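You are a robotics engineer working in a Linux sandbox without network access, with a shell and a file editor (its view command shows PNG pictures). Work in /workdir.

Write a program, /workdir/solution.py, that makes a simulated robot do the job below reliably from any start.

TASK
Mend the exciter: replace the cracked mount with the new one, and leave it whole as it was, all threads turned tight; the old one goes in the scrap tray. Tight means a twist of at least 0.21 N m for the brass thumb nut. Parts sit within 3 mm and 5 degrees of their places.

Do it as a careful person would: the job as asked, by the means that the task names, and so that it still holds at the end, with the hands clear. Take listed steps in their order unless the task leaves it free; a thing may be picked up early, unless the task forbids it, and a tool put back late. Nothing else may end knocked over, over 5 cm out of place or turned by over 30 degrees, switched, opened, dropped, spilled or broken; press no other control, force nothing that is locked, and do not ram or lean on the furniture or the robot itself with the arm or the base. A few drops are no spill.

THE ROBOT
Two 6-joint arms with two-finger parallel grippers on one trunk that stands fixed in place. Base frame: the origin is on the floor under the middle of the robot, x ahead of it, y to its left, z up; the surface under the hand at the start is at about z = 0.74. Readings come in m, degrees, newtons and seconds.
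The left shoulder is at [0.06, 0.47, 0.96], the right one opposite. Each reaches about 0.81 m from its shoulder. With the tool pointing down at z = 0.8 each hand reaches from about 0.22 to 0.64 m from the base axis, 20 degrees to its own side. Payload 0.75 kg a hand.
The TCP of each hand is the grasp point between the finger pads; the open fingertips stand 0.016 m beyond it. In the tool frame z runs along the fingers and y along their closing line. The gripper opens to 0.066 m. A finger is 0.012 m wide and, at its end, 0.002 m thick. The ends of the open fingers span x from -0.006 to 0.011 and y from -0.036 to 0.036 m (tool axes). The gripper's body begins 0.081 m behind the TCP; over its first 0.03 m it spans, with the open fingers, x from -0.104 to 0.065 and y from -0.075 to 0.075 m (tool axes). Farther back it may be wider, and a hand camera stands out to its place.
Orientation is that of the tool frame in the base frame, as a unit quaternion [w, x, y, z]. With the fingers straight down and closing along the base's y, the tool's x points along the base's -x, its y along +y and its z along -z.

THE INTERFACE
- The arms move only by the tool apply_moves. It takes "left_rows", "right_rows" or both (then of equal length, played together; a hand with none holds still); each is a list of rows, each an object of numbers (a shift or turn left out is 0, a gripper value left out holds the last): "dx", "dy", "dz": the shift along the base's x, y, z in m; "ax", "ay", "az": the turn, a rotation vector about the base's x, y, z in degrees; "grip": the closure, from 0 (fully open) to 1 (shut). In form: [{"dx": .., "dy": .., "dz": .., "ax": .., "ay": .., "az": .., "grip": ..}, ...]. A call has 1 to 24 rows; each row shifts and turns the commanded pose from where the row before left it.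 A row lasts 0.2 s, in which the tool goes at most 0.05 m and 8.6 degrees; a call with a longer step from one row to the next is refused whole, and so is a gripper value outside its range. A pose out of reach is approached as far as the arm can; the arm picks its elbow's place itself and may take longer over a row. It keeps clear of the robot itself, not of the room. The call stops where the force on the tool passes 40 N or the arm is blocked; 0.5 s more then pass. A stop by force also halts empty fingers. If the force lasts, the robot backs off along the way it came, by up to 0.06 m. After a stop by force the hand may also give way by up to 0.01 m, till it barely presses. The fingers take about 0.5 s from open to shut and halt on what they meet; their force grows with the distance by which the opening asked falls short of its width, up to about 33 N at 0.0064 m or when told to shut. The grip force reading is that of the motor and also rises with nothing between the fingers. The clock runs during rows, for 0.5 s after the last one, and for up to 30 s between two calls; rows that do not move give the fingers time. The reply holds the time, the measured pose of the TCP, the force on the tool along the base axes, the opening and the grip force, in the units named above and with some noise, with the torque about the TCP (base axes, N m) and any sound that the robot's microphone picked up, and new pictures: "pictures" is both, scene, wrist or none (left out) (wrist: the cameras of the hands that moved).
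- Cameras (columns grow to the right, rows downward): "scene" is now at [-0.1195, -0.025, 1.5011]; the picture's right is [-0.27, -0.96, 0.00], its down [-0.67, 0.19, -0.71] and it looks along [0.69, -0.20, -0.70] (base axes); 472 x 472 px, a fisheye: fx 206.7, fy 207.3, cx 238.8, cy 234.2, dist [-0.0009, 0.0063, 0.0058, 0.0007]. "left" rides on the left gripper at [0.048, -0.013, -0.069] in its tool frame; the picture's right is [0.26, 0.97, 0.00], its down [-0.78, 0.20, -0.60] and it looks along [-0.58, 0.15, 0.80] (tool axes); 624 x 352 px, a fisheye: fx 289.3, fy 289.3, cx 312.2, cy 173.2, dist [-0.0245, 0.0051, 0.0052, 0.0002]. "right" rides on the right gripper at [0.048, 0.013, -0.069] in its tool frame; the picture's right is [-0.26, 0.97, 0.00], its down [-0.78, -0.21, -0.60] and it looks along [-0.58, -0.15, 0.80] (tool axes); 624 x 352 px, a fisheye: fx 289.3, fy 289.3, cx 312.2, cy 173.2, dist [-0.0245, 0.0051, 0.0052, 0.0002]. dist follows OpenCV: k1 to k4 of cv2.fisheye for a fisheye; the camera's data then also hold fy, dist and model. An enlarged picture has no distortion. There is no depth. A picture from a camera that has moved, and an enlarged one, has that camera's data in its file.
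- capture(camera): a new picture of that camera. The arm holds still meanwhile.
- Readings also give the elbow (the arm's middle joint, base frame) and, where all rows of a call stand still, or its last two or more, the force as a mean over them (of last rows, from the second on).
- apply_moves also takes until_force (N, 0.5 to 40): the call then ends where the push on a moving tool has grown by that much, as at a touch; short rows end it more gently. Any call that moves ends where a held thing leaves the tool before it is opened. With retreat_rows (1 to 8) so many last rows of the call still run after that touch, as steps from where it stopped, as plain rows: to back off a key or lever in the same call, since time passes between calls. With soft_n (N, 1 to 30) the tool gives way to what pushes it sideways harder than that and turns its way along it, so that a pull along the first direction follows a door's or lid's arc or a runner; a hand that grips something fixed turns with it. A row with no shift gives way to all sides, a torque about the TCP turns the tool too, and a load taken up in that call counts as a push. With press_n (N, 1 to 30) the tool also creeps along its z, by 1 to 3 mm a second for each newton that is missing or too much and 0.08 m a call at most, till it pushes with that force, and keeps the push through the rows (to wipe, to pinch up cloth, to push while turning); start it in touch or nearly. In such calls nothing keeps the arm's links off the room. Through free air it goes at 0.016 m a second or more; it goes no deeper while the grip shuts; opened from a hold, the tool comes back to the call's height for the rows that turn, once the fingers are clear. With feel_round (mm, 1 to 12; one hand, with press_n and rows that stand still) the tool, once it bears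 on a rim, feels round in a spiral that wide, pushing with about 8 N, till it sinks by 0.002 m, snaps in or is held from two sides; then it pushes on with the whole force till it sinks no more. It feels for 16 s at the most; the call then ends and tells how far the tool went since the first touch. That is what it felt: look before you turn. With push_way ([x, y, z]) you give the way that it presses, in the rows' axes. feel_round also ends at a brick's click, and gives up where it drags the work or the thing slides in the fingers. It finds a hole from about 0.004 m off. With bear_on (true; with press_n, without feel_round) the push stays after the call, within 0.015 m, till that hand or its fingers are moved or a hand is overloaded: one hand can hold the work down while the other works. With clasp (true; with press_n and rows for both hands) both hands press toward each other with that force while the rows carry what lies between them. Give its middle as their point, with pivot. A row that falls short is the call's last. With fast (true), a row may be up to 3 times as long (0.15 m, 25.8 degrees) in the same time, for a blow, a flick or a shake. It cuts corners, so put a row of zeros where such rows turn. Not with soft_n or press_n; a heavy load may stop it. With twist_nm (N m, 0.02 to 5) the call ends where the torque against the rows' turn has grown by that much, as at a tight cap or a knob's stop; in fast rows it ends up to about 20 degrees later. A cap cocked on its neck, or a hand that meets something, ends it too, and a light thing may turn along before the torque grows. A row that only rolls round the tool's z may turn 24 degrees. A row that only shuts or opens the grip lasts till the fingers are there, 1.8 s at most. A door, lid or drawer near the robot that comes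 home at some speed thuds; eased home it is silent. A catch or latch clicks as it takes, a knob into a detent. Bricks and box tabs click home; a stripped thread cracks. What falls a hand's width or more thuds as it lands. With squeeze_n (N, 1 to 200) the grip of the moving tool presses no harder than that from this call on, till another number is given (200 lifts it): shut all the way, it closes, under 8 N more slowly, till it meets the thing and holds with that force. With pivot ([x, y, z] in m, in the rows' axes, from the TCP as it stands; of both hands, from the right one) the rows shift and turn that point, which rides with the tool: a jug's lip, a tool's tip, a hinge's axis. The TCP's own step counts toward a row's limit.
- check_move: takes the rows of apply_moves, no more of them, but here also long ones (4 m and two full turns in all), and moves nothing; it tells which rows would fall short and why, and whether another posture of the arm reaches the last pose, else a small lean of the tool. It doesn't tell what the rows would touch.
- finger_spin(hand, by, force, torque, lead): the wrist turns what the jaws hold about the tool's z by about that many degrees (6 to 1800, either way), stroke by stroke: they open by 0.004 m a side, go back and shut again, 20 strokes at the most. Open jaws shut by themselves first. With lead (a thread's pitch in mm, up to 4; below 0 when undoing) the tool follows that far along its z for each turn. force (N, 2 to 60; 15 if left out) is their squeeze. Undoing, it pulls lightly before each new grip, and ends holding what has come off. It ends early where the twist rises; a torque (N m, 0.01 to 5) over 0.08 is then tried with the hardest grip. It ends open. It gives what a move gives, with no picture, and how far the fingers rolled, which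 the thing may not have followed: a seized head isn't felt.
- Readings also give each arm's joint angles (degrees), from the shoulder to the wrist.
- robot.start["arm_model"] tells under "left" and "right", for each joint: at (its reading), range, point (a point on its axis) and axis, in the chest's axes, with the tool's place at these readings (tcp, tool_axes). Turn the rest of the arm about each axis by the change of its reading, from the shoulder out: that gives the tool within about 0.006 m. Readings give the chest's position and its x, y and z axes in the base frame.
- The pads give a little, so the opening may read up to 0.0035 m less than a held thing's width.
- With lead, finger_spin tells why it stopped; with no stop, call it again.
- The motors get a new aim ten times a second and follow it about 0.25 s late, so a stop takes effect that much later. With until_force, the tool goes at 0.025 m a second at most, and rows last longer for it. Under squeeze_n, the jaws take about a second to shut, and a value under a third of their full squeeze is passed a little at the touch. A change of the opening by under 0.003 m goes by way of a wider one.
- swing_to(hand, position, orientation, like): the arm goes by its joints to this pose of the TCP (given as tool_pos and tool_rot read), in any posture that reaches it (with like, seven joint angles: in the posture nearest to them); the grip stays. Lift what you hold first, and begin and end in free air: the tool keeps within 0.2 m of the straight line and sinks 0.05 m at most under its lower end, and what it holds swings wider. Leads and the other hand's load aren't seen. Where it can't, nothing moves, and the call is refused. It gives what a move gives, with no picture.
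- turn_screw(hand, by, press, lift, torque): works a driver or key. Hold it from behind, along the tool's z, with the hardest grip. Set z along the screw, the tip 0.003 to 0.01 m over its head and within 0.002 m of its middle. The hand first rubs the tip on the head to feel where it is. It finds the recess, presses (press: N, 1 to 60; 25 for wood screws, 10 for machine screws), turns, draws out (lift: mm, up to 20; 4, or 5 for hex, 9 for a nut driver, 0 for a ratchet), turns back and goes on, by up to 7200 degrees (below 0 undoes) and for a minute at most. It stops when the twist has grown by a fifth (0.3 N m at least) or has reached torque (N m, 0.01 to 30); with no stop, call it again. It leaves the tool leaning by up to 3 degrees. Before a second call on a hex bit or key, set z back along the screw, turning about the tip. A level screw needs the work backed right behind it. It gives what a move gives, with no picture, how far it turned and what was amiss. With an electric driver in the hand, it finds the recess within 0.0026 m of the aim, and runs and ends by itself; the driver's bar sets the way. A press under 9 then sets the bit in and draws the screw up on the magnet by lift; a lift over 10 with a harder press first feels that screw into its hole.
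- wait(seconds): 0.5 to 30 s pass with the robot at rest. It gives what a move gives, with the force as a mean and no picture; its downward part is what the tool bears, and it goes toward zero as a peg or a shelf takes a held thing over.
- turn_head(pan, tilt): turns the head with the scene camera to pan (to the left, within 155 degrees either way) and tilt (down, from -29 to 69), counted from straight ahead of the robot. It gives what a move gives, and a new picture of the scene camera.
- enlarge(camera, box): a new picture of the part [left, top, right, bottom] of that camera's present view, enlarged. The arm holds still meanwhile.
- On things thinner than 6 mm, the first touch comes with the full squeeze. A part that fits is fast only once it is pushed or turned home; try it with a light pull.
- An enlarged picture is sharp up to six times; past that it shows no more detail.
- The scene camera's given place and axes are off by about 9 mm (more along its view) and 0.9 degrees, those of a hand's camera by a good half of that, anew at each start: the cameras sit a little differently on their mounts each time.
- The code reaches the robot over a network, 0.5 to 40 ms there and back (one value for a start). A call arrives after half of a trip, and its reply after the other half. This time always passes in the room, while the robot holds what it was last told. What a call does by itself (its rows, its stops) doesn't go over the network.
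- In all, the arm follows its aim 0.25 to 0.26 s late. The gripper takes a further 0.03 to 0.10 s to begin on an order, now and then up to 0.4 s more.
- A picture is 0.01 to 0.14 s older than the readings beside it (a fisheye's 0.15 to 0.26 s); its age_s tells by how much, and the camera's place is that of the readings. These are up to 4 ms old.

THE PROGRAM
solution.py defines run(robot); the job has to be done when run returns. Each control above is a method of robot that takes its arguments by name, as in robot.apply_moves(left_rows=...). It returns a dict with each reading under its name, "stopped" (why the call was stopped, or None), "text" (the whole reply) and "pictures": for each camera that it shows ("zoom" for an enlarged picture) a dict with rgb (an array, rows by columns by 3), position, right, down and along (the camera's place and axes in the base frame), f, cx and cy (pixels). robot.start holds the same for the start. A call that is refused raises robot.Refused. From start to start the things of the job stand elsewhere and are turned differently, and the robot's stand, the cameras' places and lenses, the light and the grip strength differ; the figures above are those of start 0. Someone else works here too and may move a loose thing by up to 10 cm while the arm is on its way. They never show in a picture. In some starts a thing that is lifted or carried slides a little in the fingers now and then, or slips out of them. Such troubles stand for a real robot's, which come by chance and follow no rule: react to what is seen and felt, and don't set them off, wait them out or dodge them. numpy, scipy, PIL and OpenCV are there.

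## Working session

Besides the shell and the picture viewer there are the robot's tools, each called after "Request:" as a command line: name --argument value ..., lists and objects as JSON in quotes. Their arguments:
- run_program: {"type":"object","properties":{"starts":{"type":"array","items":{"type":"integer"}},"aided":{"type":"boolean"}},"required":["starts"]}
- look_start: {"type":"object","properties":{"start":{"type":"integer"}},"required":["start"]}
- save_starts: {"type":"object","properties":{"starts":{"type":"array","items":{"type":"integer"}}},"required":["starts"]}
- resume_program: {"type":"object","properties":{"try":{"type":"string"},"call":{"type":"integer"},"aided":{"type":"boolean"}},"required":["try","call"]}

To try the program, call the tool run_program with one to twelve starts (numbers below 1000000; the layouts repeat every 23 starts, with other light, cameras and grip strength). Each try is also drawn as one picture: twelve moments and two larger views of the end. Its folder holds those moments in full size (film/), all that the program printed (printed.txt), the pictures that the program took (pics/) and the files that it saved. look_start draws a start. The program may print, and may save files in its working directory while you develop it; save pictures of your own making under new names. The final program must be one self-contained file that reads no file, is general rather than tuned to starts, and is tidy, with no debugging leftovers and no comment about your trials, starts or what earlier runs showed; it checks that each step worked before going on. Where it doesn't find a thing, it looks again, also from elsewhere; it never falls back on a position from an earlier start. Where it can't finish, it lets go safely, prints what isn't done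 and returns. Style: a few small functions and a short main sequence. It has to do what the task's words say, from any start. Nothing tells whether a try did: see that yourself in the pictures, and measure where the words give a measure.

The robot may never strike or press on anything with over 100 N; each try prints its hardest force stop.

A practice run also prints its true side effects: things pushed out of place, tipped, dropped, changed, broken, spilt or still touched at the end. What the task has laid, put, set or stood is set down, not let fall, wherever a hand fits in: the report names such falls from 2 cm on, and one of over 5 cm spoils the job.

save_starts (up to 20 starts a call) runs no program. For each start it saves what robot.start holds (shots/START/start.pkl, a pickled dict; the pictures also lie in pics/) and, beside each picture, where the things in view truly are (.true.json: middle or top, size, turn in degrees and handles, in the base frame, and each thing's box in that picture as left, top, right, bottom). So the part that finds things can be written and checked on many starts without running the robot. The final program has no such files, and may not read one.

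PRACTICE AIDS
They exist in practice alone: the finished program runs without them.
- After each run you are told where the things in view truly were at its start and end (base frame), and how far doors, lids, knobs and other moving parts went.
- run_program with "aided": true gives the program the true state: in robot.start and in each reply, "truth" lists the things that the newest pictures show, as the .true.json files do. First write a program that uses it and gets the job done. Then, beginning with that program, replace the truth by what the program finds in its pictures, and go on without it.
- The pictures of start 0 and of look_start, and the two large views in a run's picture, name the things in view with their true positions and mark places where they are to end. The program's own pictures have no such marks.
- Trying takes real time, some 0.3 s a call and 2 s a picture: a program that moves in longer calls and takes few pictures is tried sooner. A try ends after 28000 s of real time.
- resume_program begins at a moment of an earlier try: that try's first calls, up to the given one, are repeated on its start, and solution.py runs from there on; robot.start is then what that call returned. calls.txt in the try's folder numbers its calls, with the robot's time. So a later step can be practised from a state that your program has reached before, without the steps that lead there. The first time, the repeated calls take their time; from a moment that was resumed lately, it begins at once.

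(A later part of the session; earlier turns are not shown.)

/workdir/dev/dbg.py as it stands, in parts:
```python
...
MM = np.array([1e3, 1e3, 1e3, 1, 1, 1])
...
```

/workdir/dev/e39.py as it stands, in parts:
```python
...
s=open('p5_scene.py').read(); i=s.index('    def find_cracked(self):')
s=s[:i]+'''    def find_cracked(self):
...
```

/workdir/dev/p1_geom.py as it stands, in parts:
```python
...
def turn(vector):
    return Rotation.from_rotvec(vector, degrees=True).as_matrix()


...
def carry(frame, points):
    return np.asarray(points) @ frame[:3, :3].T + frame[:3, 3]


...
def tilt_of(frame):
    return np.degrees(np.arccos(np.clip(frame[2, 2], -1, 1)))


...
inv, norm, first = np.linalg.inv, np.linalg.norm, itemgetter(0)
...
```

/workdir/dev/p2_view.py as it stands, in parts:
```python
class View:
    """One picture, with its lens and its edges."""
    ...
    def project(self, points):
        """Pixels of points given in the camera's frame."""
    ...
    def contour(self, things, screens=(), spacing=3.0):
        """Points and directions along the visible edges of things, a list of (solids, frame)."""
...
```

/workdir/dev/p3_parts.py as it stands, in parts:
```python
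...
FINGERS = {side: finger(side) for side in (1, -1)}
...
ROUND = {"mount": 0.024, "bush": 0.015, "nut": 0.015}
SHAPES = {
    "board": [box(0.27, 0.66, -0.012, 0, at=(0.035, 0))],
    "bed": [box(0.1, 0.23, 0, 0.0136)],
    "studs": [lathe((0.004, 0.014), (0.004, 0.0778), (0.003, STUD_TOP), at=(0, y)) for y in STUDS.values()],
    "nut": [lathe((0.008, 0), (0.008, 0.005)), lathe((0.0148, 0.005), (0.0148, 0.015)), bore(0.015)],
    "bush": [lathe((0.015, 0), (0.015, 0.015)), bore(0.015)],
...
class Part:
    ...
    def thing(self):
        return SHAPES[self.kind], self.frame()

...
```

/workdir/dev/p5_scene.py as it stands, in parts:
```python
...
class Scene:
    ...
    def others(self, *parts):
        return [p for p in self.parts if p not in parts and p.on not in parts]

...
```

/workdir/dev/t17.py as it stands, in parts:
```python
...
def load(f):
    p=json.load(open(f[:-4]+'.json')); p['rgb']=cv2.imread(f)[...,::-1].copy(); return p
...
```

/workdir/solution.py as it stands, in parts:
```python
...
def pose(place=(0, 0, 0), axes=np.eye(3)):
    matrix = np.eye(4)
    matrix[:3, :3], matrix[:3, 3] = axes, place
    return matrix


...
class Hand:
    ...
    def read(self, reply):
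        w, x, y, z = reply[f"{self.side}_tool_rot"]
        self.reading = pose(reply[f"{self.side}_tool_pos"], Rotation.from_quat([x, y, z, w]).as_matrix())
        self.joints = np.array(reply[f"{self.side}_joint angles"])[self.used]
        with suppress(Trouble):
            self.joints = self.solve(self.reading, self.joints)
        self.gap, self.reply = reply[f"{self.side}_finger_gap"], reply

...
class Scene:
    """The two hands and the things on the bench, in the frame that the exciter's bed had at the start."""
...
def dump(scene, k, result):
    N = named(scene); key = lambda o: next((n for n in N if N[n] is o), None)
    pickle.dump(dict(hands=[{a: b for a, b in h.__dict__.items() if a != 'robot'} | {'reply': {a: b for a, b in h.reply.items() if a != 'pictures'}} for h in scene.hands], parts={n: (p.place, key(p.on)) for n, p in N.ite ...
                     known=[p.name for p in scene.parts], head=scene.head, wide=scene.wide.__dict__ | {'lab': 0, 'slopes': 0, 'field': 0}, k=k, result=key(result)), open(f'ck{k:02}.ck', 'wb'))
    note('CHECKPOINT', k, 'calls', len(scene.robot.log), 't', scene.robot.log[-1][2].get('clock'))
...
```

```bash
cd /workdir/dev; sed -n 1,52p p5_scene.py; cat dbg.py; cat build.sh final.sh; cat droptest.py; cat vt.py
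```

```text
# ---------------------------------------------------------------- what lies where

BOARD_TOP = 0.752
FLAT = np.array([0.003, 0.003, 0.0003, 0.05, 0.05, 1])
HELD = np.array([0.002, 0.002, 0.002, 3, 3, 1])
UPRIGHT = np.array([0.0004, 0.0004, 0.002, 0.3, 0.3, 0.1])
LOOSE = np.array([0.004, 0.004, 0.004, 6, 6, 3])
CLEAR = 0.11


def grid(centre, reach, step):
    xs, ys = (np.arange(-r, r + 1e-6, step) for r in reach)
    return np.array([(centre[0] + x, centre[1] + y, 0) for x in xs for y in ys])


def attitudes(part):
    """The ways in which a thing may have come to rest on the level z = 0."""
    if part.kind not in ROUND:
        return [pose(axes=turn([0, 0, heading])) for heading in range(-90, 90, 6)]
    tilts = [(0, 0), *[(25, heading) for heading in range(0, 360, 90)]]
    tilts += [(90, heading) for heading in range(0, 360 if part.kind == "nut" else 180, 30)]
    tilts += [(180, 0)] * (part.kind == "nut")
    frames = [pose(axes=turn([0, 0, heading]) @ turn([0, tilt, 0])) for tilt, heading in tilts]
    return [landed(part, frame, np.zeros(3)) for frame in frames]


def fallen(part, frame):
    return part.kind in ROUND and tilt_of(frame) > 45


def foot(part, frame):
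    """The point under a part's middle, as low as the part reaches."""
    return np.r_[carry(frame, [0, 0, ROUND.get(part.kind, 0) / 2])[:2], part.corners(frame)[:, 2].min()]


def landed(part, frame, point):
    """The frame, shifted so that the part rests on a point."""
    return pose(point - foot(part, frame)) @ frame


def settled(part, frame, point):
    """How a part comes to lie on a point when it is let go as the frame is tilted: on its foot, side or head."""
    tilt = 90 * np.searchsorted([50, 110], tilt_of(frame))
    heading = heading_of(frame[:2, 2 if tilt else 0])
    return landed(part, pose(axes=turn([0, 0, heading]) @ turn([0, tilt, 0])), point)


def blueness(view, points):
    pixels = view.project(carry(inv(view.pose), points))
    return -np.median(view.sample(view.lab, pixels[None])[..., 2])


import pickle, os, time
np.set_printoptions(precision=4, suppress=True, linewidth=170)
MM = np.array([1e3, 1e3, 1e3, 1, 1, 1])
def fmt(a):
    if isinstance(a, np.ndarray): return '['+' '.join('%.1f' % x for x in a.ravel())+']'
    return '%.2f' % a if isinstance(a, float) else str(a)
_out = open('notes.txt', 'w', buffering=1)
def note(*a): _out.write(' '.join(map(fmt, a))+'\n')
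class Log:
    def __init__(s, robot): s.r = robot; s.log = []; s.start = robot.start; s.Refused = robot.Refused
    def __getattr__(s, name):
        if name.startswith('__'): raise AttributeError(name)
        def f(**kw):
            out = getattr(s.r, name)(**kw)
            rec = {k: v for k, v in out.items() if k != 'pictures'}
            rec['pictures'] = {c: {a: b for a, b in p.items() if a != 'rgb'} for c, p in (out.get('pictures') or {}).items()}
            s.log.append((name, kw, rec))
            return out
        return f
    def save(s): pickle.dump(s.log, open('log.pkl', 'wb'))
def extra(o): return [l[:110] for l in o['text'].split('\n') if not l.startswith(('left', 'right', 'chest', 'head', 'clock', 'stops so far'))]
def st(h, tag=''):
    o = h.reply; note(tag, h.side[0], 'tip', carry(h.frame(), TIP)*1e3, 'z', h.frame()[:2, 2]*57.3, 'F', np.array(o[h.side+'_contact_force']), 'Tz', o[h.side+'_ft_torque'][2], 'gap', h.gap*1e3, o[h.side+'_gripper_force'], 'q6 %.1f t %.1f' % (h.joints[5], o['clock']), extra(o) or '')
def truth(hand):
    T = hand.reply.get('truth') or []
    bed = [t for t in T if t['name'] == 'exciter bed']; nut = sorted([t for t in T if t['name'] == 'brass thumb nut'], key=lambda t: norm(np.array(t['centre']) - carry(hand.reading, TIP)))
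    if bed and nut: note('     TRUE bed', np.array(bed[0]['centre'][:2]) * 1e3, bed[0]['yaw'], 'nut', nut[0]['centre'][2] * 1e3, (nut[0]['yaw'] - bed[0]['yaw']) % 360)
def where(scene, hand, part, y):
    local = inv(scene.bed.frame()) @ part.frame(); o = hand.reply
    line = ('  WHERE', (local[:3, 3] - [0, y, STUD_TOP])*1e3, local[:2, 2]*57.3, heading_of(local[:2, 0]), 'F', np.array(o[hand.side+'_contact_force']), 'gap', hand.gap*1e3, o['clock'])
    if o['clock'] != where.last: note(*line)
    where.last = o['clock']
where.last = 0
def shot(scene, v, tag):
    shot.n += 1; im = v.rgb[..., ::-1].copy(); note('  shot', shot.n)
    P, _ = v.contour([p.thing() for p in scene.parts], v.screens, spacing=5.0)
    for u in v.project(carry(inv(v.pose), P)): cv2.circle(im, tuple(int(x) for x in u*16), 10, (0, 0, 255), -1, cv2.LINE_AA, 4)
    cv2.imwrite(f's{shot.n:03}_{tag}.jpg', im, [cv2.IMWRITE_JPEG_QUALITY, 92])
shot.n = 0
def named(scene): return {p.name: p for p in scene.parts + [scene.tray, scene.spare]} | {h.side: h for h in scene.hands}
def dump(scene, k, result):
    N = named(scene); key = lambda o: next((n for n in N if N[n] is o), None)
    pickle.dump(dict(hands=[{a: b for a, b in h.__dict__.items() if a != 'robot'} | {'reply': {a: b for a, b in h.reply.items() if a != 'pictures'}} for h in scene.hands], parts={n: (p.place, key(p.on)) for n, p in N.items() if isinstance(p, Part)},
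                     known=[p.name for p in scene.parts], head=scene.head, wide=scene.wide.__dict__ | {'lab': 0, 'slopes': 0, 'field': 0}, k=k, result=key(result)), open(f'ck{k:02}.ck', 'wb'))
    note('CHECKPOINT', k, 'calls', len(scene.robot.log), 't', scene.robot.log[-1][2].get('clock'))
def undump(scene, D):
    N = named(scene)
    for h, d in zip(scene.hands, D['hands']): h.__dict__.update(d); h.read(scene.robot.start) if 'left_tool_pos' in scene.robot.start else 0
    for n, (place, on) in D['parts'].items(): N[n].place, N[n].on = place, N.get(on)
    scene.parts = [N[n] for n in D['known']]; scene.head = D['head']; scene.wide = View.__new__(View); scene.wide.__dict__.update(D['wide'])
    return N.get(D['result'])
final_run = run
def run(robot):
    import traceback
    if os.getcwd().endswith('start118'):
        real = put
        def bad(scene, part, *a):
            if part.kind == 'bush': raise Trouble('test')
            return real(scene, part, *a)
        globals()['put'] = bad
        return final_run(robot)
    r = Log(robot); D = None; words = 'start'
    if RESUME: D = pickle.load(open(RESUME, 'rb')); r.start = dict(pickle.load(open('/workdir/shots/0/start.pkl', 'rb')), **robot.start)
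    scene = Scene(r); k = 0
    try:
        if D: undump(scene, D); scene.cracked = scene.mounts[0]
        if 'experiment' in globals(): words = 'experiment'; experiment(scene)
        for k, (words, *step) in enumerate(steps(scene), 1):
            if D and k <= globals().get('DONE', D['k']): continue
            if k > STOP: break
            note('STEP', k, words); attempt(scene, words, *step); dump(scene, k, None)
        print('all done')
    except Exception as e:
        print('FAILED', words, traceback.format_exc()[-250:]); note(traceback.format_exc())
    finally:
        r.save()
#!/bin/bash
# build.sh [checkpoint file|-] [last step] [extra files]: development build
cd /workdir/dev; r=${1:--}; s=${2:-99}; shift; shift
{ cat p[0-9]_*.py dbg.py; echo "RESUME, STOP = '${r/#-/}', $s"; for f in "$@"; do cat $f; done; } > ../solution.py
python -m py_compile ../solution.py
#!/bin/bash
cd /workdir/dev; cat p[0-9]_*.py | grep -v '# DBG$' > ../solution.py; python -m py_compile ../solution.py
START = int(os.getcwd().split('start')[-1]); rng = np.random.default_rng(START)
def drop(scene, part, y):
    for _ in range(50):
        c = np.array([0, y, 0]) if rng.random() < .5 else np.array([rng.uniform(-.03, .09), np.sign(y) * rng.uniform(.15, .26), 0])
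        point = (c + rng.normal(size=3) * .015) * [1, 1, 0]
        if plan(scene, part, part.frame(), pose(point + [0, 0, .08])).cost < 25: break
    way = take(scene, part, pose(point + [0, 0, .08])); hand = way.hand
    part.aslant = 44 if hand.distance(point) > .47 or rng.random() < .4 else -25
    goal = raised(holding(part, pose(point), way.put.heading), .115 if abs(point[1]) < .14 else .07)
    goal = nudged(goal, np.r_[0, 0, 0, turn([0, 0, way.put.heading]) @ [rng.uniform(-20, 20), 0, 0]])
    scene.travel(hand, goal); note('DROP', part.name, part.frame()[:3, 3] * 1e3, tilt_of(part.frame()))
    hand.grip(.055); hand.play([hand.order] * 3)
    part.set(part.frame(), None); scene.lose(part); scene.find(part)
    note('LIES', part.name, part.frame()[:3, 3] * 1e3, tilt_of(part.frame()), heading_of(part.frame()[:2, 2]), 't', hand.reply['clock'])
def mend(scene, part, y):
    stand_up(scene, part, over_stud(scene, y))
    if part.on is not None or part.frame()[2, 3] > .005 or part.frame()[2, 3] < -.005 or plan(scene, part, part.frame(), over_stud(scene, y)).cost > 12: shift(scene, part, parking(scene, part, over_stud(scene, y)))
    note('MENDED', part.name, part.frame()[:3, 3] * 1e3, tilt_of(part.frame())); print('mended', part.name)
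_steps = steps
def steps(scene):
    k = START % 2; y, nut, bush = list(STUDS.values())[k], scene.nuts[k], scene.bushes[k]
    job = _steps(scene)[:3] + [('nut off', take_off, nut, y)]
    def pair(p, y=y): return [('drop', drop, p, y), ('mend', mend, p, y)]
    job += pair(nut) * 4 + [('bush off', take_off, bush, y)] + pair(bush) * 2 + pair(scene.spare, .078) + pair(nut)
    return job
# offline helpers
import json, glob, pickle, time, os
for f in ('p1_geom.py','p2_view.py','p3_parts.py'): exec(open('/workdir/dev/'+f).read())
np.set_printoptions(precision=4, suppress=True, linewidth=170)
def load(f):
    p=json.load(open(f[:-4]+'.json')); p['rgb']=cv2.imread(f)[...,::-1].copy(); return p
def draw(v, things, screens=(), k=2, col=(0,0,255), im=None):
    if im is None: im=cv2.resize(v.rgb[...,::-1],None,fx=k,fy=k,interpolation=cv2.INTER_CUBIC)
    P,_=v.contour(things,screens,spacing=2.0)
    for u in v.project(carry(inv(v.pose),P)): cv2.circle(im,tuple(int(x) for x in ((u+.5)*k-.5)*16),12,col,-1,cv2.LINE_AA,4)
    return im
def grid(ims,cols,f='/workdir/dev/m.png',w=None):
    if w: ims=[cv2.resize(i,(w,int(i.shape[0]*w/i.shape[1])),interpolation=cv2.INTER_AREA) for i in ims]
    H=max(i.shape[0] for i in ims);W=max(i.shape[1] for i in ims)
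    out=np.zeros((H*-(-len(ims)//cols),W*cols,3),np.uint8)
    for n,i in enumerate(ims): out[n//cols*H:n//cols*H+i.shape[0],n%cols*W:n%cols*W+i.shape[1]]=i
    cv2.imwrite(f,out)
def q2R(q): return Rotation.from_quat([q[1],q[2],q[3],q[0]]).as_matrix()
def toolpose(o,h): return pose(o[h+'_tool_pos'], q2R(o[h+'_tool_rot']))
def piclog(run):
    """[(file, camera, last readings)] for pictures of a run"""
    log=pickle.load(open(run+'/log.pkl','rb')); files=sorted(f for f in glob.glob(run+'/pics/*.png') if not os.path.basename(f).startswith('000')); out=[]; last=None; i=0
    for name,kw,o in log:
        if 'left_tool_pos' in o: last=o
        for c in sorted(o['pictures']):
            out.append((files[i],kw.get('camera',c),last)); i+=1
    assert i==len(files)
    return out
from scipy.spatial import cKDTree
def refine(build, g, sg, items, iters=3, reach=2, verbose=True, refit=True):
    """items: dicts with view, frame, guess, spread, screens, arg. build(g,arg)->things. shared geometry g with prior sd sg"""
    g=np.array(g,float); g0=g.copy(); sg=np.array(sg,float)
    for it in range(iters):
        H=np.diag(1/sg**2); b=(g0-g)/sg**2; rs=[]; back={}
        built={}
        def B(j,arg):
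            if (j,arg) not in built: built[j,arg]=build(g+(np.eye(len(g))[j]*1e-4 if j>=0 else 0),arg)
            return built[j,arg]
        for I in items:
            v=I['view']; W=lambda j:[(s,I['frame']@p) for s,p in B(j,I.get('arg'))]
            P,T=v.contour(W(-1),I.get('screens',()))
            if len(P)<5: continue
            px,n,mo=v.flow(P,T,I['frame'][:3,3]); miss,clear=v.nearest_edges(px,n,reach)
            A=np.einsum('ni,nij->nj',n,mo); G=np.zeros((len(px),len(g)))
            for j in range(len(g)):
                P2,T2=v.contour(W(j),(),spacing=0.7); px2,n2,_=v.flow(P2,T2,I['frame'][:3,3]); d,k=cKDTree(P2).query(P)
                ok=(d<0.003)&(np.abs((T2[k]*T).sum(1))>0.97); dd=P2[k]-P; dd-=(dd*T2[k]).sum(1)[:,None]*T2[k]
                G[:,j]=ok*(A[:,:3]*dd).sum(1)/1e-4*(norm(dd,axis=1)<3e-4)
            w=0.5*clear/(1+(miss/(0.4*reach))**2)**2
            key=I.get('group',id(I))
            if key not in back:
                Pi=np.diag(1/np.array(I['spread'])**2); back[key]=[Pi,-Pi@offset(I['frame'],I['guess']),0]
            K=back[key]; K[0]=K[0]+A.T*w@A; K[1]=K[1]+A.T@(w*miss); K[2]=K[2]+G.T*w@A
            H+=G.T*w@G; b+=G.T@(w*miss); rs.append(np.mean(clear*(np.abs(miss)<0.7)))
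        for Hp,bp,C in back.values(): H-=C@np.linalg.solve(Hp,C.T); b-=C@np.linalg.solve(Hp,bp)
        dg=np.linalg.solve(H,b); g+=dg
        for I in items:
            Hp,bp,C=back[I.get('group',id(I))]; I['frame']=nudged(I['frame'],np.linalg.solve(Hp,bp-C.T@dg))
        if verbose: print(it,'share %.3f'%np.mean(rs),(g*1e3).round(2))
    if verbose: print('sd',(np.sqrt(np.diag(inv(H)))*1e3).round(2))
    return g
def fingers(gap,T=np.eye(4)): return [(FINGERS[s],T@pose((0,s*gap/2,0))) for s in (1,-1)]
def calib(pic,T,gap=0.066):
    v=View(pic); M=inv(T)@v.pose; v.pose=M
    F,C,sh=v.fit(fingers(gap),np.eye(4),[.005,.004,.006,.3,.3,.3]); return inv(F)@M, M, sh
```

```bash
cd /workdir/runs; for s in 10 14 16 13; do echo "=== $s"; grep -nE "STEP|DROP|LIES|MENDED|TROUBLE|PLAN|SPOT" 043_start$s/notes.txt | cut -c1-130 | tail -n 32; done
```

```text
=== 10
246:STEP 6 mend
247:SPOT left nut 83.98 [50.0 270.0] 0.00
248:PLAN left nut [50.0 270.0 0.0] 60.88 ('left', 30, -96, -31, 39, 44, 105)
280:SPOT left nut 23.26 [50.0 260.0] 0.00
281:PLAN left nut [50.0 260.0 0.0] 17.90 ('left', 30, 39, -4, 38, 44, 42)
327:MENDED left nut [46.5 254.4 -0.0] 0.00
329:STEP 7 drop
330:PLAN left nut [9.7 243.0 80.0] 5.18 ('left', 30, -8, 15, -9, 15, 0)
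352:DROP left nut [13.7 243.7 74.4] 29.01
361:LIES left nut [19.5 240.9 0.0] 0.00 161.53 t 488.20
363:STEP 8 mend
364:MENDED left nut [19.5 240.9 0.0] 0.00
366:STEP 9 drop
367:PLAN left nut [54.2 163.3 80.0] 5.16 ('left', 30, -9, 15, -17, 15, 0)
389:DROP left nut [57.2 158.8 73.9] 31.33
416:LIES left nut [82.9 146.4 17.0] 87.08 151.05 t 533.70
418:STEP 10 mend
419:SPOT left nut 22.14 [30.0 210.0] 0.00
420:PLAN left nut [30.0 210.0 0.0] 15.68 ('left', 30, 331, 30, 77, -24, 32)
427:TROUBLE mend the left nut is not where it was
592:SPOT left nut 20.77 [70.0 170.0] 0.00
593:PLAN left nut [70.0 170.0 0.0] 15.30 ('left', 30, 269, 37, -16, 17, 2)
600:TROUBLE mend the left nut is not where it was
740:TROUBLE mend there is no place within reach for the left nut
755:TROUBLE mend there is no place within reach for the left nut
768:TROUBLE mend there is no place within reach for the left nut
781:TROUBLE mend there is no place within reach for the left nut
794:TROUBLE mend there is no place within reach for the left nut
807:TROUBLE mend there is no place within reach for the left nut
820:TROUBLE mend there is no place within reach for the left nut
833:TROUBLE mend there is no place within reach for the left nut
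836:    note('STEP', k, words); attempt(scene, words, *step); dump(scene, k, None)
=== 14
533:STEP 10 mend
534:SPOT left nut 716.71 [110.0 -300.0] 0.00
535:PLAN left nut [110.0 -300.0 0.0] 638.68 ('right', 30, -2, 24, 11, 17, 173)
536:TROUBLE mend the left nut is out of reach
537:SPOT left nut 716.71 [110.0 -300.0] 0.00
538:PLAN left nut [110.0 -300.0 0.0] 638.68 ('right', 30, -2, 24, 11, 17, 173)
539:TROUBLE mend the left nut is out of reach
552:SPOT left nut 716.73 [110.0 -300.0] 0.00
553:PLAN left nut [110.0 -300.0 0.0] 638.68 ('right', 30, -2, 24, 11, 17, 173)
554:TROUBLE mend the left nut is out of reach
567:SPOT left nut 716.70 [110.0 -300.0] 0.00
568:PLAN left nut [110.0 -300.0 0.0] 638.68 ('right', 30, -2, 24, 11, 17, 173)
569:TROUBLE mend the left nut is out of reach
582:SPOT left nut 716.74 [110.0 -300.0] 0.00
583:PLAN left nut [110.0 -300.0 0.0] 638.68 ('right', 30, -2, 24, 11, 17, 173)
584:TROUBLE mend the left nut is out of reach
597:SPOT left nut 716.74 [110.0 -300.0] 0.00
598:PLAN left nut [110.0 -300.0 0.0] 638.68 ('right', 30, -2, 24, 11, 17, 173)
599:TROUBLE mend the left nut is out of reach
612:SPOT left nut 716.70 [110.0 -300.0] 0.00
613:PLAN left nut [110.0 -300.0 0.0] 638.68 ('right', 30, -2, 24, 11, 17, 173)
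614:TROUBLE mend the left nut is out of reach
627:SPOT left nut 716.74 [110.0 -300.0] 0.00
628:PLAN left nut [110.0 -300.0 0.0] 638.68 ('right', 30, -2, 24, 11, 17, 173)
629:TROUBLE mend the left nut is out of reach
642:SPOT left nut 716.75 [110.0 -300.0] 0.00
643:PLAN left nut [110.0 -300.0 0.0] 638.68 ('right', 30, -2, 24, 11, 17, 173)
644:TROUBLE mend the left nut is out of reach
657:SPOT left nut 716.69 [110.0 -300.0] 0.00
658:PLAN left nut [110.0 -300.0 0.0] 638.68 ('right', 30, -2, 24, 11, 17, 173)
659:TROUBLE mend the left nut is out of reach
662:    note('STEP', k, words); attempt(scene, words, *step); dump(scene, k, None)
=== 16
759:SPOT left nut 13.82 [50.0 170.0] 0.00
760:PLAN left nut [50.0 170.0 0.0] 8.55 ('left', 30, 2, 24, -28, 3, 3)
767:TROUBLE mend the left nut is not where it was
809:MENDED left nut [45.4 167.4 0.0] 0.00
811:STEP 13 bush off
812:SPOT platform 15.55 [100.0 210.0] 30.00
813:SPOT left bush 16.03 [-30.0 180.0] 0.00
814:PLAN left bush [-30.0 180.0 0.0] 9.68 ('left', 30, -38, 10, -31, 10, 0)
847:STEP 14 drop
848:PLAN left bush [-3.0 222.7 80.0] 5.28 ('left', 30, -31, 15, -25, 15, 0)
871:DROP left bush [4.2 225.3 78.4] 34.15
880:LIES left bush [8.5 225.5 -0.0] 0.00 40.37 t 993.90
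882:STEP 15 mend
883:MENDED left bush [8.5 225.5 -0.0] 0.00
885:STEP 16 drop
886:PLAN left bush [91.9 276.2 80.0] 5.18 ('left', 30, -24, 15, -16, 15, 0)
908:DROP left bush [97.0 276.9 78.4] 30.10
917:LIES left bush [100.3 278.0 -0.0] 0.00 16.17 t 1039.20
919:STEP 17 mend
920:MENDED left bush [100.3 278.0 -0.0] 0.00
922:STEP 18 drop
923:PLAN new mount [62.8 153.1 80.0] 4.83 ('left', 40, 352, 10, -29, 10, 22)
945:DROP new mount [74.6 155.1 84.9] 56.18
955:LIES new mount [71.3 156.7 -0.0] 0.00 -140.61 t 1079.50
957:STEP 19 mend
958:MENDED new mount [71.3 156.7 -0.0] 0.00
960:STEP 20 drop
961:PLAN left nut [43.8 224.5 80.0] 5.41 ('left', 30, -28, 15, -23, 15, 0)
984:DROP left nut [45.6 221.0 74.1] 30.30
993:LIES left nut [43.4 220.2 -0.0] 0.00 49.79 t 1118.50
995:STEP 21 mend
996:MENDED left nut [43.4 220.2 -0.0] 0.00
=== 13
682:LIES right bush [-27.5 -219.7 4.0] 0.00 -22.48 t 906.10
684:STEP 15 mend
685:MENDED right bush [-27.5 -219.7 4.0] 0.00
687:STEP 16 drop
688:PLAN right bush [65.4 -234.0 80.0] 6.69 ('right', 30, 49, 15, 28, 15, 0)
710:DROP right bush [67.6 -232.4 75.9] 29.05
719:LIES right bush [45.8 -254.7 -0.0] 0.00 161.13 t 944.50
721:STEP 17 mend
722:SPOT right bush 21.48 [90.0 -300.0] 0.00
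723:PLAN right bush [90.0 -300.0 0.0] 15.55 ('right', 30, -3, 10, 21, 10, 0)
755:MENDED right bush [90.3 -299.8 -0.2] 0.00
757:STEP 18 drop
758:PLAN new mount [-13.2 84.8 80.0] 3.17 ('left', 40, 2, 37, -40, 17, 2)
779:TROUBLE drop the left hand was stopped in row 9 (left hand): the held thing left the tool; the commanded pose is now the measu
790:PLAN new mount [2.0 76.2 80.0] 3.21 ('left', 40, 3, 37, -40, 17, 2)
811:DROP new mount [1.8 68.9 123.2] 31.21
966:TROUBLE drop the new mount is not to be seen
1133:TROUBLE drop the new mount is not to be seen
1300:TROUBLE drop the new mount is not to be seen
1327:PLAN new mount [102.5 209.2 80.0] 99.54 ('left', 40, 0, 44, -53, 44, 42)
1334:TROUBLE drop the new mount is not where it was
1368:PLAN new mount [7.3 97.4 80.0] 99.40 ('left', 40, 0, 44, -68, 44, 42)
1383:TROUBLE drop the new mount is not where it was
1411:PLAN new mount [80.1 157.8 80.0] 99.76 ('left', 40, 0, 44, -59, 44, 42)
1423:TROUBLE drop the new mount is not where it was
1457:PLAN new mount [-0.6 191.1 80.0] 100.03 ('left', 40, 0, 44, -60, 44, 42)
1473:TROUBLE drop the new mount is not where it was
1634:PLAN new mount [12.6 177.4 80.0] 462.00 ('left', 40, 271, 44, -106, -24, 21)
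1640:TROUBLE drop a pose is out of the left arm's reach
1656:PLAN new mount [21.2 73.5 80.0] 494.82 ('left', 40, 273, 44, -39, 3, 46)
1662:TROUBLE drop a pose is out of the left arm's reach
1665:    note('STEP', k, words); attempt(scene, words, *step); dump(scene, k, None)
```

```bash
cd /workdir/dev; cp ../solution.py build043.txt; mkdir -p bak043; cp p[0-9]_*.py bak043/; cat > replay.py <<'EOF'
# replay.py BUILD RUN : replays a logged run and dumps the inputs of Scene.seek
import sys, os, glob, pickle, time, json, cv2, numpy as np
cv2.setNumThreads(1)
build, run = sys.argv[1:3]; run = os.path.abspath(run); tag = os.path.basename(run)
work = '/tmp/replay/' + tag; os.makedirs(work, exist_ok=True); src = open(build).read(); os.chdir(work)
log = pickle.load(open(run + '/log.pkl', 'rb'))
files = sorted(f for f in glob.glob(run + '/pics/*.png') if not os.path.basename(f).startswith('000'))
class Done(BaseException): pass
class Fake:
    class Refused(Exception): pass
    def __init__(s):
        s.i = s.p = 0; s.start = pickle.load(open('/workdir/shots/%s/start.pkl' % tag.split('start')[-1], 'rb')); s.truth = {}; s.file = None
    def __getattr__(s, name):
        def f(**kw):
            if s.i >= len(log): raise Done()
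            n, k, o = log[s.i]
            if n != name:
                if name == 'swing_to': raise s.Refused('refused')
                print('diverged', s.i, n, name); raise Done()
            s.i += 1; o = dict(o); P = {}
            for c in sorted(o['pictures']):
                P[c] = dict(o['pictures'][c], rgb=cv2.imread(files[s.p])[..., ::-1].copy()); s.file = files[s.p]; s.p += 1; s.truth = o.get('truth')
            o['pictures'] = P
            return o
        return f
G = {'__name__': 'sol'}; exec(src, G); r = Fake(); G['shot'] = lambda *a: None; G['dump'] = lambda *a: None; G['Log'].save = lambda s: None
real = G['Scene'].seek; cases = []
def seek(self, view, part, centre, reach):
    N = G['named'](self); key = lambda o: next((n for n in N if N[n] is o), None)
    c = dict(run=tag, file=r.file, call=r.i, truth=r.truth, pose=view.pose.copy(), focal=view.focal, pp=view.centre, dist=view.dist, part=part.name, centre=centre, reach=reach, share=view.share,
             fingers=[f for s, f in view.screens], known=[p.name for p in self.parts], parts={n: (p.place, key(p.on) if not isinstance(p.on, G['Hand']) else None) for n, p in N.items() if isinstance(p, G['Part'])}, head=self.head, base=self.hands[0].base)
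    c['result'] = real(self, view, part, centre, reach); cases.append(c)
    return c['result']
G['Scene'].seek = seek
n = [0]; att = G['recover']
def recover(scene, failures):
    if failures > 2: raise Done()
    return att(scene, failures)
G['recover'] = recover
t = time.time()
try: G['run'](r)
except Done: pass
os.makedirs('/workdir/dev/cases', exist_ok=True); pickle.dump(cases, open('/workdir/dev/cases/%s.pkl' % tag, 'wb'))
print(tag, 'calls', r.i, 'of', len(log), 'cases', len(cases), 'time %.0f' % (time.time() - t))
EOF
ls ../shots | tr '\n' ' '; export OMP_NUM_THREADS=1 OPENBLAS_NUM_THREADS=1; (time python replay.py build043.txt ../runs/043_start1 | tail -3) 2>&1 & (python replay.py build043.txt ../runs/043_start10 | tail -3); wait; diff <(grep -E "LIES|MENDED" /tmp/replay/043_start10/notes.txt) <(grep -E "LIES|MENDED" ../runs/043_start10/notes.txt)
```

```text
0 1 10 11 12 127 13 14 15 16 17 18 19 2 23 24 25 3 33 35 4 46 47 5 6 7 8 9 Could not mend: the right nut is out of reach.
Could not mend: the right nut is out of reach.
043_start1 calls 168 of 182 cases 10 time 117

real	1m58.574s
user	1m50.166s
sys	0m7.243s
Could not mend: the left nut is not where it was.
Could not mend: there is no place within reach for the left nut.
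043_start10 calls 372 of 388 cases 49 time 264
```

```bash
cd /workdir/dev; export OMP_NUM_THREADS=1 OPENBLAS_NUM_THREADS=1; nohup sh -c 'echo 14 7 2 3 13 16 0 5 6 11 | tr " " "\n" | xargs -P 2 -I{} sh -c "python replay.py build043.txt ../runs/043_start{} | tail -1"' > replay.out 2>&1 &
cd /workdir/dev; python - <<'EOF'
import pickle, numpy as np
C=pickle.load(open('cases/043_start1.pkl','rb'))
c=C[-1]
for t in c['truth']: print(t)
print(c['file'], c['result'])
EOF
```

```text
{'name': 'exciter bed', 'centre': [0.494, 0.022, 0.791], 'size': [0.23, 0.1, 0.079], 'yaw': -91.0, 'tilt': 0, 'foot_top_z': [0.752, 0.831]}
{'name': 'motor platform', 'centre': [0.494, 0.022, 0.817], 'size': [0.2, 0.052, 0.055], 'yaw': -91.0, 'tilt': 0, 'foot_top_z': [0.79, 0.845]}
{'name': 'mount', 'centre': [0.393, 0.286, 0.761], 'size': [0.04, 0.04, 0.024], 'yaw': -105.0, 'tilt': 37, 'foot_top_z': [0.737, 0.785]}
{'name': 'top bush', 'centre': [0.496, 0.1, 0.805], 'size': [0.03, 0.03, 0.015], 'yaw': -91.0, 'tilt': 0, 'foot_top_z': [0.798, 0.813]}
{'name': 'mount', 'centre': [0.492, -0.056, 0.778], 'size': [0.04, 0.04, 0.024], 'yaw': -91.0, 'tilt': 0, 'foot_top_z': [0.766, 0.79]}
{'name': 'top bush', 'centre': [0.492, -0.056, 0.805], 'size': [0.03, 0.03, 0.015], 'yaw': -91.0, 'tilt': 0, 'foot_top_z': [0.798, 0.813]}
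{'name': 'brass thumb nut', 'centre': [0.496, 0.1, 0.82], 'size': [0.03, 0.03, 0.015], 'yaw': -91.0, 'tilt': 0, 'foot_top_z': [0.813, 0.828]}
{'name': 'brass thumb nut', 'centre': [0.508, -0.025, 0.814], 'size': [0.03, 0.03, 0.015], 'yaw': 168.0, 'tilt': 127, 'foot_top_z': [0.795, 0.833]}
{'name': 'scrap tray', 'top': [0.462, -0.223, 0.756], 'size': [0.106, 0.086], 'yaw': -92.0}
{'name': 'scrap tray', 'centre': [0.462, -0.223, 0.767], 'size': [0.12, 0.1, 0.03], 'yaw': -92.0, 'tilt': 0, 'foot_top_z': [0.752, 0.782]}
/workdir/runs/043_start1/pics/205_zoom.png (np.float64(0.9266977498975982), array([[ 9.99999354e-01, -1.13524874e-03, -5.88001040e-05,
        -2.49894873e-02],
       [ 1.13524845e-03,  9.99999356e-01, -5.04005916e-06,
        -2.44883279e-01],
       [ 5.88057879e-05,  4.97330317e-06,  9.99999998e-01,
         5.19227551e-05],
       [ 0.00000000e+00,  0.00000000e+00,  0.00000000e+00,
         1.00000000e+00]]))
```

```bash
cd /workdir/dev; cat > t22.py <<'EOF'
# offline bench for Scene.seek on replayed cases
import glob, pickle, sys, time, os, json
exec(''.join(open('/workdir/dev/'+f).read() for f in sorted(os.listdir('/workdir/dev')) if f[0]=='p' and f[1].isdigit()))
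cv2.setNumThreads(1); np.set_printoptions(precision=1, suppress=True, linewidth=170); MM=np.array([1e3]*3+[1]*3)
VERB=[False]
def fmt(a):
    if isinstance(a, np.ndarray): return '['+' '.join('%.1f' % x for x in a.ravel())+']'
    return '%.2f' % a if isinstance(a, float) else str(a)
def note(*a):
    if VERB[0]: print(*map(fmt,a))
def shot(*a): pass
class R: start=pickle.load(open('/workdir/shots/0/start.pkl','rb'))
def rebuild(c):
    s=Scene(R); N={p.name:p for p in s.parts+[s.tray,s.spare]}
    for n,(pl,on) in c['parts'].items(): N[n].place,N[n].on=pl,N.get(on)
    s.parts=[N[n] for n in c['known']]; s.head=c['head']
    for h in s.hands: h.base=c['base']
    p=json.load(open(c['file'][:-4]+'.json')); p['rgb']=cv2.imread(c['file'])[...,::-1].copy()
    v=View(p); v.pose=c['pose']; v.screens=[(FINGERS[k],f) for k,f in zip((1,-1),c['fingers'])]
    return s,v,N[c['part']]
NAMES={'nut':'brass thumb nut','bush':'top bush','mount':'mount','tray':'scrap tray','bed':'exciter bed'}
def true_of(c,s,part):
    T=[t for t in c['truth'] or [] if 'centre' in t]; bed=[t for t in T if t['name']=='exciter bed']
    if not bed: return None
    b=bed[0]; F=s.bed.frame()@inv(pose([*b['centre'][:2],.752],turn([0,0,(b['yaw']+180)%180-90])))
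    its=[(carry(F,t['centre']),t.get('tilt',0)) for t in T if t['name']==NAMES[part.kind]]
    mids=[middle(p,p.frame()) for p in s.parts if p.kind==part.kind and p is not part]
    its=[i for i in its if all(norm(i[0]-m)>.008 for m in mids)]
    return its[0] if its else None
def middle(p,f): return carry(f,[0,0,{'tray':.015,'bed':.039}.get(p.kind) or ROUND[p.kind]/2])
def cases(): return [c for f in sorted(glob.glob('/workdir/dev/cases/*.pkl')) for c in pickle.load(open(f,'rb'))]
def line(c,s,part,res):
    share,frame=res; t=true_of(c,s,part); m=middle(part,frame)
    inside=t is not None and (np.abs(t[0]-c['centre'])[:2]<c['reach']).all()
    return '%-11s %-16s %-10s sh %.2f at %-22s tilt %3.0f | %s'%(c['run'][4:],os.path.basename(c['file']),part.name,share,fmt(m*1e3),tilt_of(frame),'none' if t is None else '%s err %3.0f true %s tilt %d'%('IN ' if inside else 'out',norm(m-t[0])*1e3,fmt(t[0]*1e3),t[1]))
def draw(v,things,screens=(),k=2,col=(0,0,255),im=None):
    if im is None: im=cv2.resize(v.rgb[...,::-1],None,fx=k,fy=k,interpolation=cv2.INTER_CUBIC)
    for u in v.project(carry(inv(v.pose),v.contour(things,screens,spacing=2.0)[0])): cv2.circle(im,tuple(int(x) for x in ((u+.5)*k-.5)*16),12,col,-1,cv2.LINE_AA,4)
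    return im
def crop(v,im,point,k,half):
    u=(v.project(carry(inv(v.pose),point))*k).astype(int); im=cv2.copyMakeBorder(im,half,half,half,half,cv2.BORDER_CONSTANT); u=u.clip(0,np.array(im.shape[1::-1])-2*half)
    return im[u[1]:u[1]+2*half,u[0]:u[0]+2*half].copy()
def sheet(ims,cols,f='/workdir/dev/m.png'):
    H=max(i.shape[0] for i in ims);W=max(i.shape[1] for i in ims); out=np.zeros((H*-(-len(ims)//cols),W*cols,3),np.uint8)
    for n,i in enumerate(ims): out[n//cols*H:n//cols*H+i.shape[0],n%cols*W:n%cols*W+i.shape[1]]=i
    cv2.imwrite(f,out)
EOF
python - <<'EOF'
exec(open('/workdir/dev/t22.py').read())
for i,c in enumerate(cases()):
    s,v,part=rebuild(c); print(i,line(c,s,part,c['result']))
EOF
```

```text
0 start1      009_zoom.png     tray       sh 0.44 at [114.4 116.8 17.9]     tilt  10 | out err 387 true [-23.5 -245.0 15.0] tilt 0
1 start1      010_zoom.png     tray       sh 0.96 at [-25.0 -245.2 15.1]    tilt   0 | IN  err   2 true [-23.5 -245.0 15.0] tilt 0
2 start1      012_zoom.png     new mount  sh 0.80 at [-107.9 263.3 7.9]     tilt  33 | IN  err   3 true [-110.2 261.3 9.0] tilt 38
3 start1      177_zoom.png     right nut  sh 0.91 at [65.0 -140.4 7.5]      tilt   0 | IN  err   2 true [63.5 -140.9 7.4] tilt 0
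4 start1      198_zoom.png     right nut  sh 0.59 at [62.2 -42.6 10.2]      tilt  25 | IN  err  70 true [15.4 -45.8 62.2] tilt 127
5 start1      199_zoom.png     right nut  sh 0.53 at [170.8 270.1 8.9]      tilt  24 | out err 356 true [15.4 -45.8 62.2] tilt 127
6 start1      200_zoom.png     right nut  sh 0.44 at [-15.6 -190.1 17.1]    tilt  90 | out err 154 true [15.4 -45.8 62.2] tilt 127
7 start1      201_zoom.png     right nut  sh 0.71 at [61.4 -43.2 10.7]      tilt  25 | IN  err  69 true [15.4 -45.8 62.2] tilt 127
8 start1      203_zoom.png     bed        sh 0.84 at [0.9 0.4 39.1]         tilt   0 | IN  err   1 true [0.5 0.8 39.1] tilt 0
9 start1      205_zoom.png     tray       sh 0.93 at [-25.0 -244.9 15.1]    tilt   0 | IN  err   1 true [-26.1 -245.2 15.1] tilt 0
10 start10     009_zoom.png     tray       sh 0.48 at [-75.1 260.9 15.0]     tilt   0 | none
11 start10     010_zoom.png     tray       sh 0.93 at [-24.9 -244.5 15.1]    tilt   0 | none
12 start10     012_zoom.png     new mount  sh 0.92 at [-72.6 261.9 12.0]     tilt   0 | IN  err   1 true [-73.5 261.3 12.0] tilt 0
13 start10     186_zoom.png     left nut   sh 0.84 at [37.9 266.8 7.5]       tilt 180 | IN  err   3 true [35.1 266.2 6.7] tilt 180
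14 start10     237_left.png     left nut   sh 0.41 at [46.2 254.9 7.5]       tilt   0 | IN  err   3 true [43.9 253.1 6.7] tilt 0
15 start10     240_zoom.png     left nut   sh 0.94 at [46.5 254.4 7.5]       tilt   0 | IN  err   3 true [43.9 253.1 6.7] tilt 0
16 start10     262_zoom.png     left nut   sh 0.96 at [19.5 240.9 7.5]       tilt   0 | IN  err   3 true [16.8 239.3 6.8] tilt 0
17 start10     286_zoom.png     left nut   sh 0.61 at [75.3 153.5 14.9]      tilt  91 | IN  err   1 true [75.0 152.8 13.8] tilt 90
18 start10     287_zoom.png     left nut   sh 0.58 at [76.1 152.9 14.8]      tilt  89 | IN  err   1 true [75.0 152.8 13.8] tilt 90
19 start10     288_zoom.png     left nut   sh 0.58 at [-79.5 -234.1 10.2]    tilt  26 | out err 417 true [75.0 152.8 13.8] tilt 90
20 start10     289_zoom.png     left nut   sh 0.70 at [76.3 150.0 17.3]      tilt  87 | out err   5 true [75.0 152.8 13.8] tilt 90
21 start10     295_left.png     left nut   sh 0.54 at [79.2 152.2 10.3]      tilt  22 | IN  err   6 true [75.0 152.8 13.8] tilt 90
22 start10     301_zoom.png     left nut   sh 0.58 at [78.8 149.5 16.0]      tilt  91 | IN  err   5 true [75.0 152.8 13.8] tilt 90
23 start10     302_zoom.png     left nut   sh 0.66 at [76.0 153.3 14.7]      tilt  89 | IN  err   1 true [75.0 152.8 13.8] tilt 90
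24 start10     303_zoom.png     left nut   sh 0.55 at [-79.4 -234.0 10.1]    tilt  26 | out err 416 true [75.0 152.8 13.8] tilt 90
25 start10     304_zoom.png     left nut   sh 0.64 at [77.8 148.6 17.2]      tilt  92 | out err   6 true [75.0 152.8 13.8] tilt 90
26 start10     308_left.png     left nut   sh 0.53 at [78.6 152.2 10.5]      tilt  25 | IN  err   5 true [75.0 152.8 13.8] tilt 90
27 start10     311_left.png     left nut   sh 0.55 at [79.8 150.9 15.1]      tilt  91 | IN  err   5 true [75.0 152.8 13.8] tilt 90
28 start10     314_left.png     left nut   sh 0.55 at [68.4 155.0 11.7]      tilt  22 | IN  err   7 true [75.0 152.8 13.8] tilt 90
29 start10     317_left.png     left nut   sh 0.62 at [77.7 152.6 10.7]      tilt  26 | IN  err   4 true [75.0 152.8 13.8] tilt 90
30 start10     320_left.png     left nut   sh 0.47 at [78.0 153.5 9.9]       tilt  26 | IN  err   5 true [75.0 152.8 13.8] tilt 90
31 start10     330_right.png    left nut   sh 0.38 at [-76.3 -207.8 21.0]    tilt  91 | out err 391 true [75.0 152.8 13.8] tilt 90
32 start10     335_left.png     left nut   sh 0.44 at [5.7 -183.5 19.3]      tilt  91 | out err 343 true [75.0 152.8 13.8] tilt 90
33 start10     339_left.png     left nut   sh 0.39 at [-13.7 6.6 56.7]       tilt  25 | out err 176 true [75.0 152.8 13.8] tilt 90
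34 start10     342_left.png     left nut   sh 0.00 at [31.8 26.5 28.8]       tilt  90 | out err 134 true [75.0 152.8 13.8] tilt 90
35 start10     345_left.png     left nut   sh 0.30 at [-87.1 260.2 23.3]     tilt  23 | out err 195 true [75.0 152.8 13.8] tilt 90
36 start10     350_right.png    left nut   sh 0.64 at [162.6 -247.0 11.2]    tilt  34 | out err 409 true [75.0 152.8 13.8] tilt 90
37 start10     356_left.png     left nut   sh 0.00 at [70.8 -210.5 14.8]     tilt  90 | out err 363 true [75.0 152.8 13.8] tilt 90
38 start10     359_left.png     left nut   sh 0.47 at [120.3 -93.3 15.5]     tilt  90 | out err 250 true [75.0 152.8 13.8] tilt 90
39 start10     362_left.png     left nut   sh 0.47 at [79.4 150.8 15.3]      tilt  89 | IN  err   5 true [75.0 152.8 13.8] tilt 90
40 start10     365_left.png     left nut   sh 0.72 at [76.3 150.6 10.9]      tilt  23 | IN  err   4 true [75.0 152.8 13.8] tilt 90
41 start10     377_zoom.png     bed        sh 0.85 at [2.0 0.1 39.1]         tilt   0 | IN  err   1 true [1.5 -0.5 39.1] tilt 0
42 start10     378_zoom.png     tray       sh 0.91 at [-25.0 -244.4 15.1]    tilt   0 | none
43 start10     378_zoom.png     left nut   sh 0.45 at [78.5 151.4 13.5]      tilt  89 | IN  err   4 true [75.6 153.4 14.1] tilt 90
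44 start10     379_zoom.png     left nut   sh 0.55 at [77.0 147.0 14.6]      tilt  88 | IN  err   7 true [75.6 153.4 14.1] tilt 90
45 start10     380_zoom.png     left nut   sh 0.67 at [74.6 153.1 16.2]      tilt  90 | IN  err   2 true [75.6 153.4 14.1] tilt 90
46 start10     381_zoom.png     left nut   sh 0.45 at [-73.6 -287.6 14.6]    tilt  25 | out err 466 true [75.6 153.4 14.1] tilt 90
47 start10     382_zoom.png     left nut   sh 0.58 at [79.0 151.2 15.5]      tilt  90 | out err   4 true [75.6 153.4 14.1] tilt 90
48 start10     386_left.png     left nut   sh 0.59 at [79.6 151.8 14.8]      tilt  88 | IN  err   4 true [75.6 153.4 14.1] tilt 90
49 start10     389_left.png     left nut   sh 0.58 at [79.1 152.7 7.5]       tilt   0 | IN  err   7 true [75.6 153.4 14.1] tilt 90
50 start10     392_left.png     left nut   sh 0.63 at [78.3 153.7 10.4]      tilt  24 | IN  err   5 true [75.6 153.4 14.1] tilt 90
51 start10     395_left.png     left nut   sh 0.55 at [78.5 153.4 10.0]      tilt  26 | IN  err   5 true [75.6 153.4 14.1] tilt 90
52 start10     398_left.png     left nut   sh 0.53 at [79.0 152.6 7.5]       tilt   0 | IN  err   7 true [75.6 153.4 14.1] tilt 90
53 start10     403_right.png    left nut   sh 0.54 at [-73.9 -202.8 19.9]    tilt  92 | out err 386 true [75.6 153.4 14.1] tilt 90
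54 start10     409_left.png     left nut   sh 0.47 at [23.1 -211.2 11.4]     tilt   0 | out err 368 true [75.6 153.4 14.1] tilt 90
55 start10     412_left.png     left nut   sh 0.34 at [-13.4 -69.4 60.2]     tilt  21 | out err 244 true [75.6 153.4 14.1] tilt 90
56 start10     415_left.png     left nut   sh 0.00 at [33.3 28.5 28.8]       tilt  90 | out err 133 true [75.6 153.4 14.1] tilt 90
57 start10     418_left.png     left nut   sh 0.28 at [-87.9 260.5 24.7]     tilt  24 | out err 196 true [75.6 153.4 14.1] tilt 90
58 start10     423_right.png    left nut   sh 0.67 at [164.5 -247.4 9.6]     tilt  34 | out err 411 true [75.6 153.4 14.1] tilt 90
```

```bash
cd /workdir/dev; python - <<'EOF'
exec(open('/workdir/dev/t22.py').read())
C=[c for c in cases() if c['run'] in('043_start1','043_start10')]; ims=[]
for i in (4,7,17,20,21,26,27,28,29,39,40,36):
    c=C[i]; s,v,part=rebuild(c); f=c['result'][1]; k=3
    raw=cv2.resize(v.rgb[...,::-1],None,fx=k,fy=k,interpolation=cv2.INTER_CUBIC)
    a=crop(v,raw,middle(part,f),k,110); b=crop(v,draw(v,[(SHAPES[part.kind],f)],[p.thing() for p in s.others(part)],k=k),middle(part,f),k,110)
    cv2.putText(a,str(i),(3,15),0,.5,(0,255,0),1); ims+=[a,b]
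sheet(ims,6)
EOF
```

```text
(no output)
```

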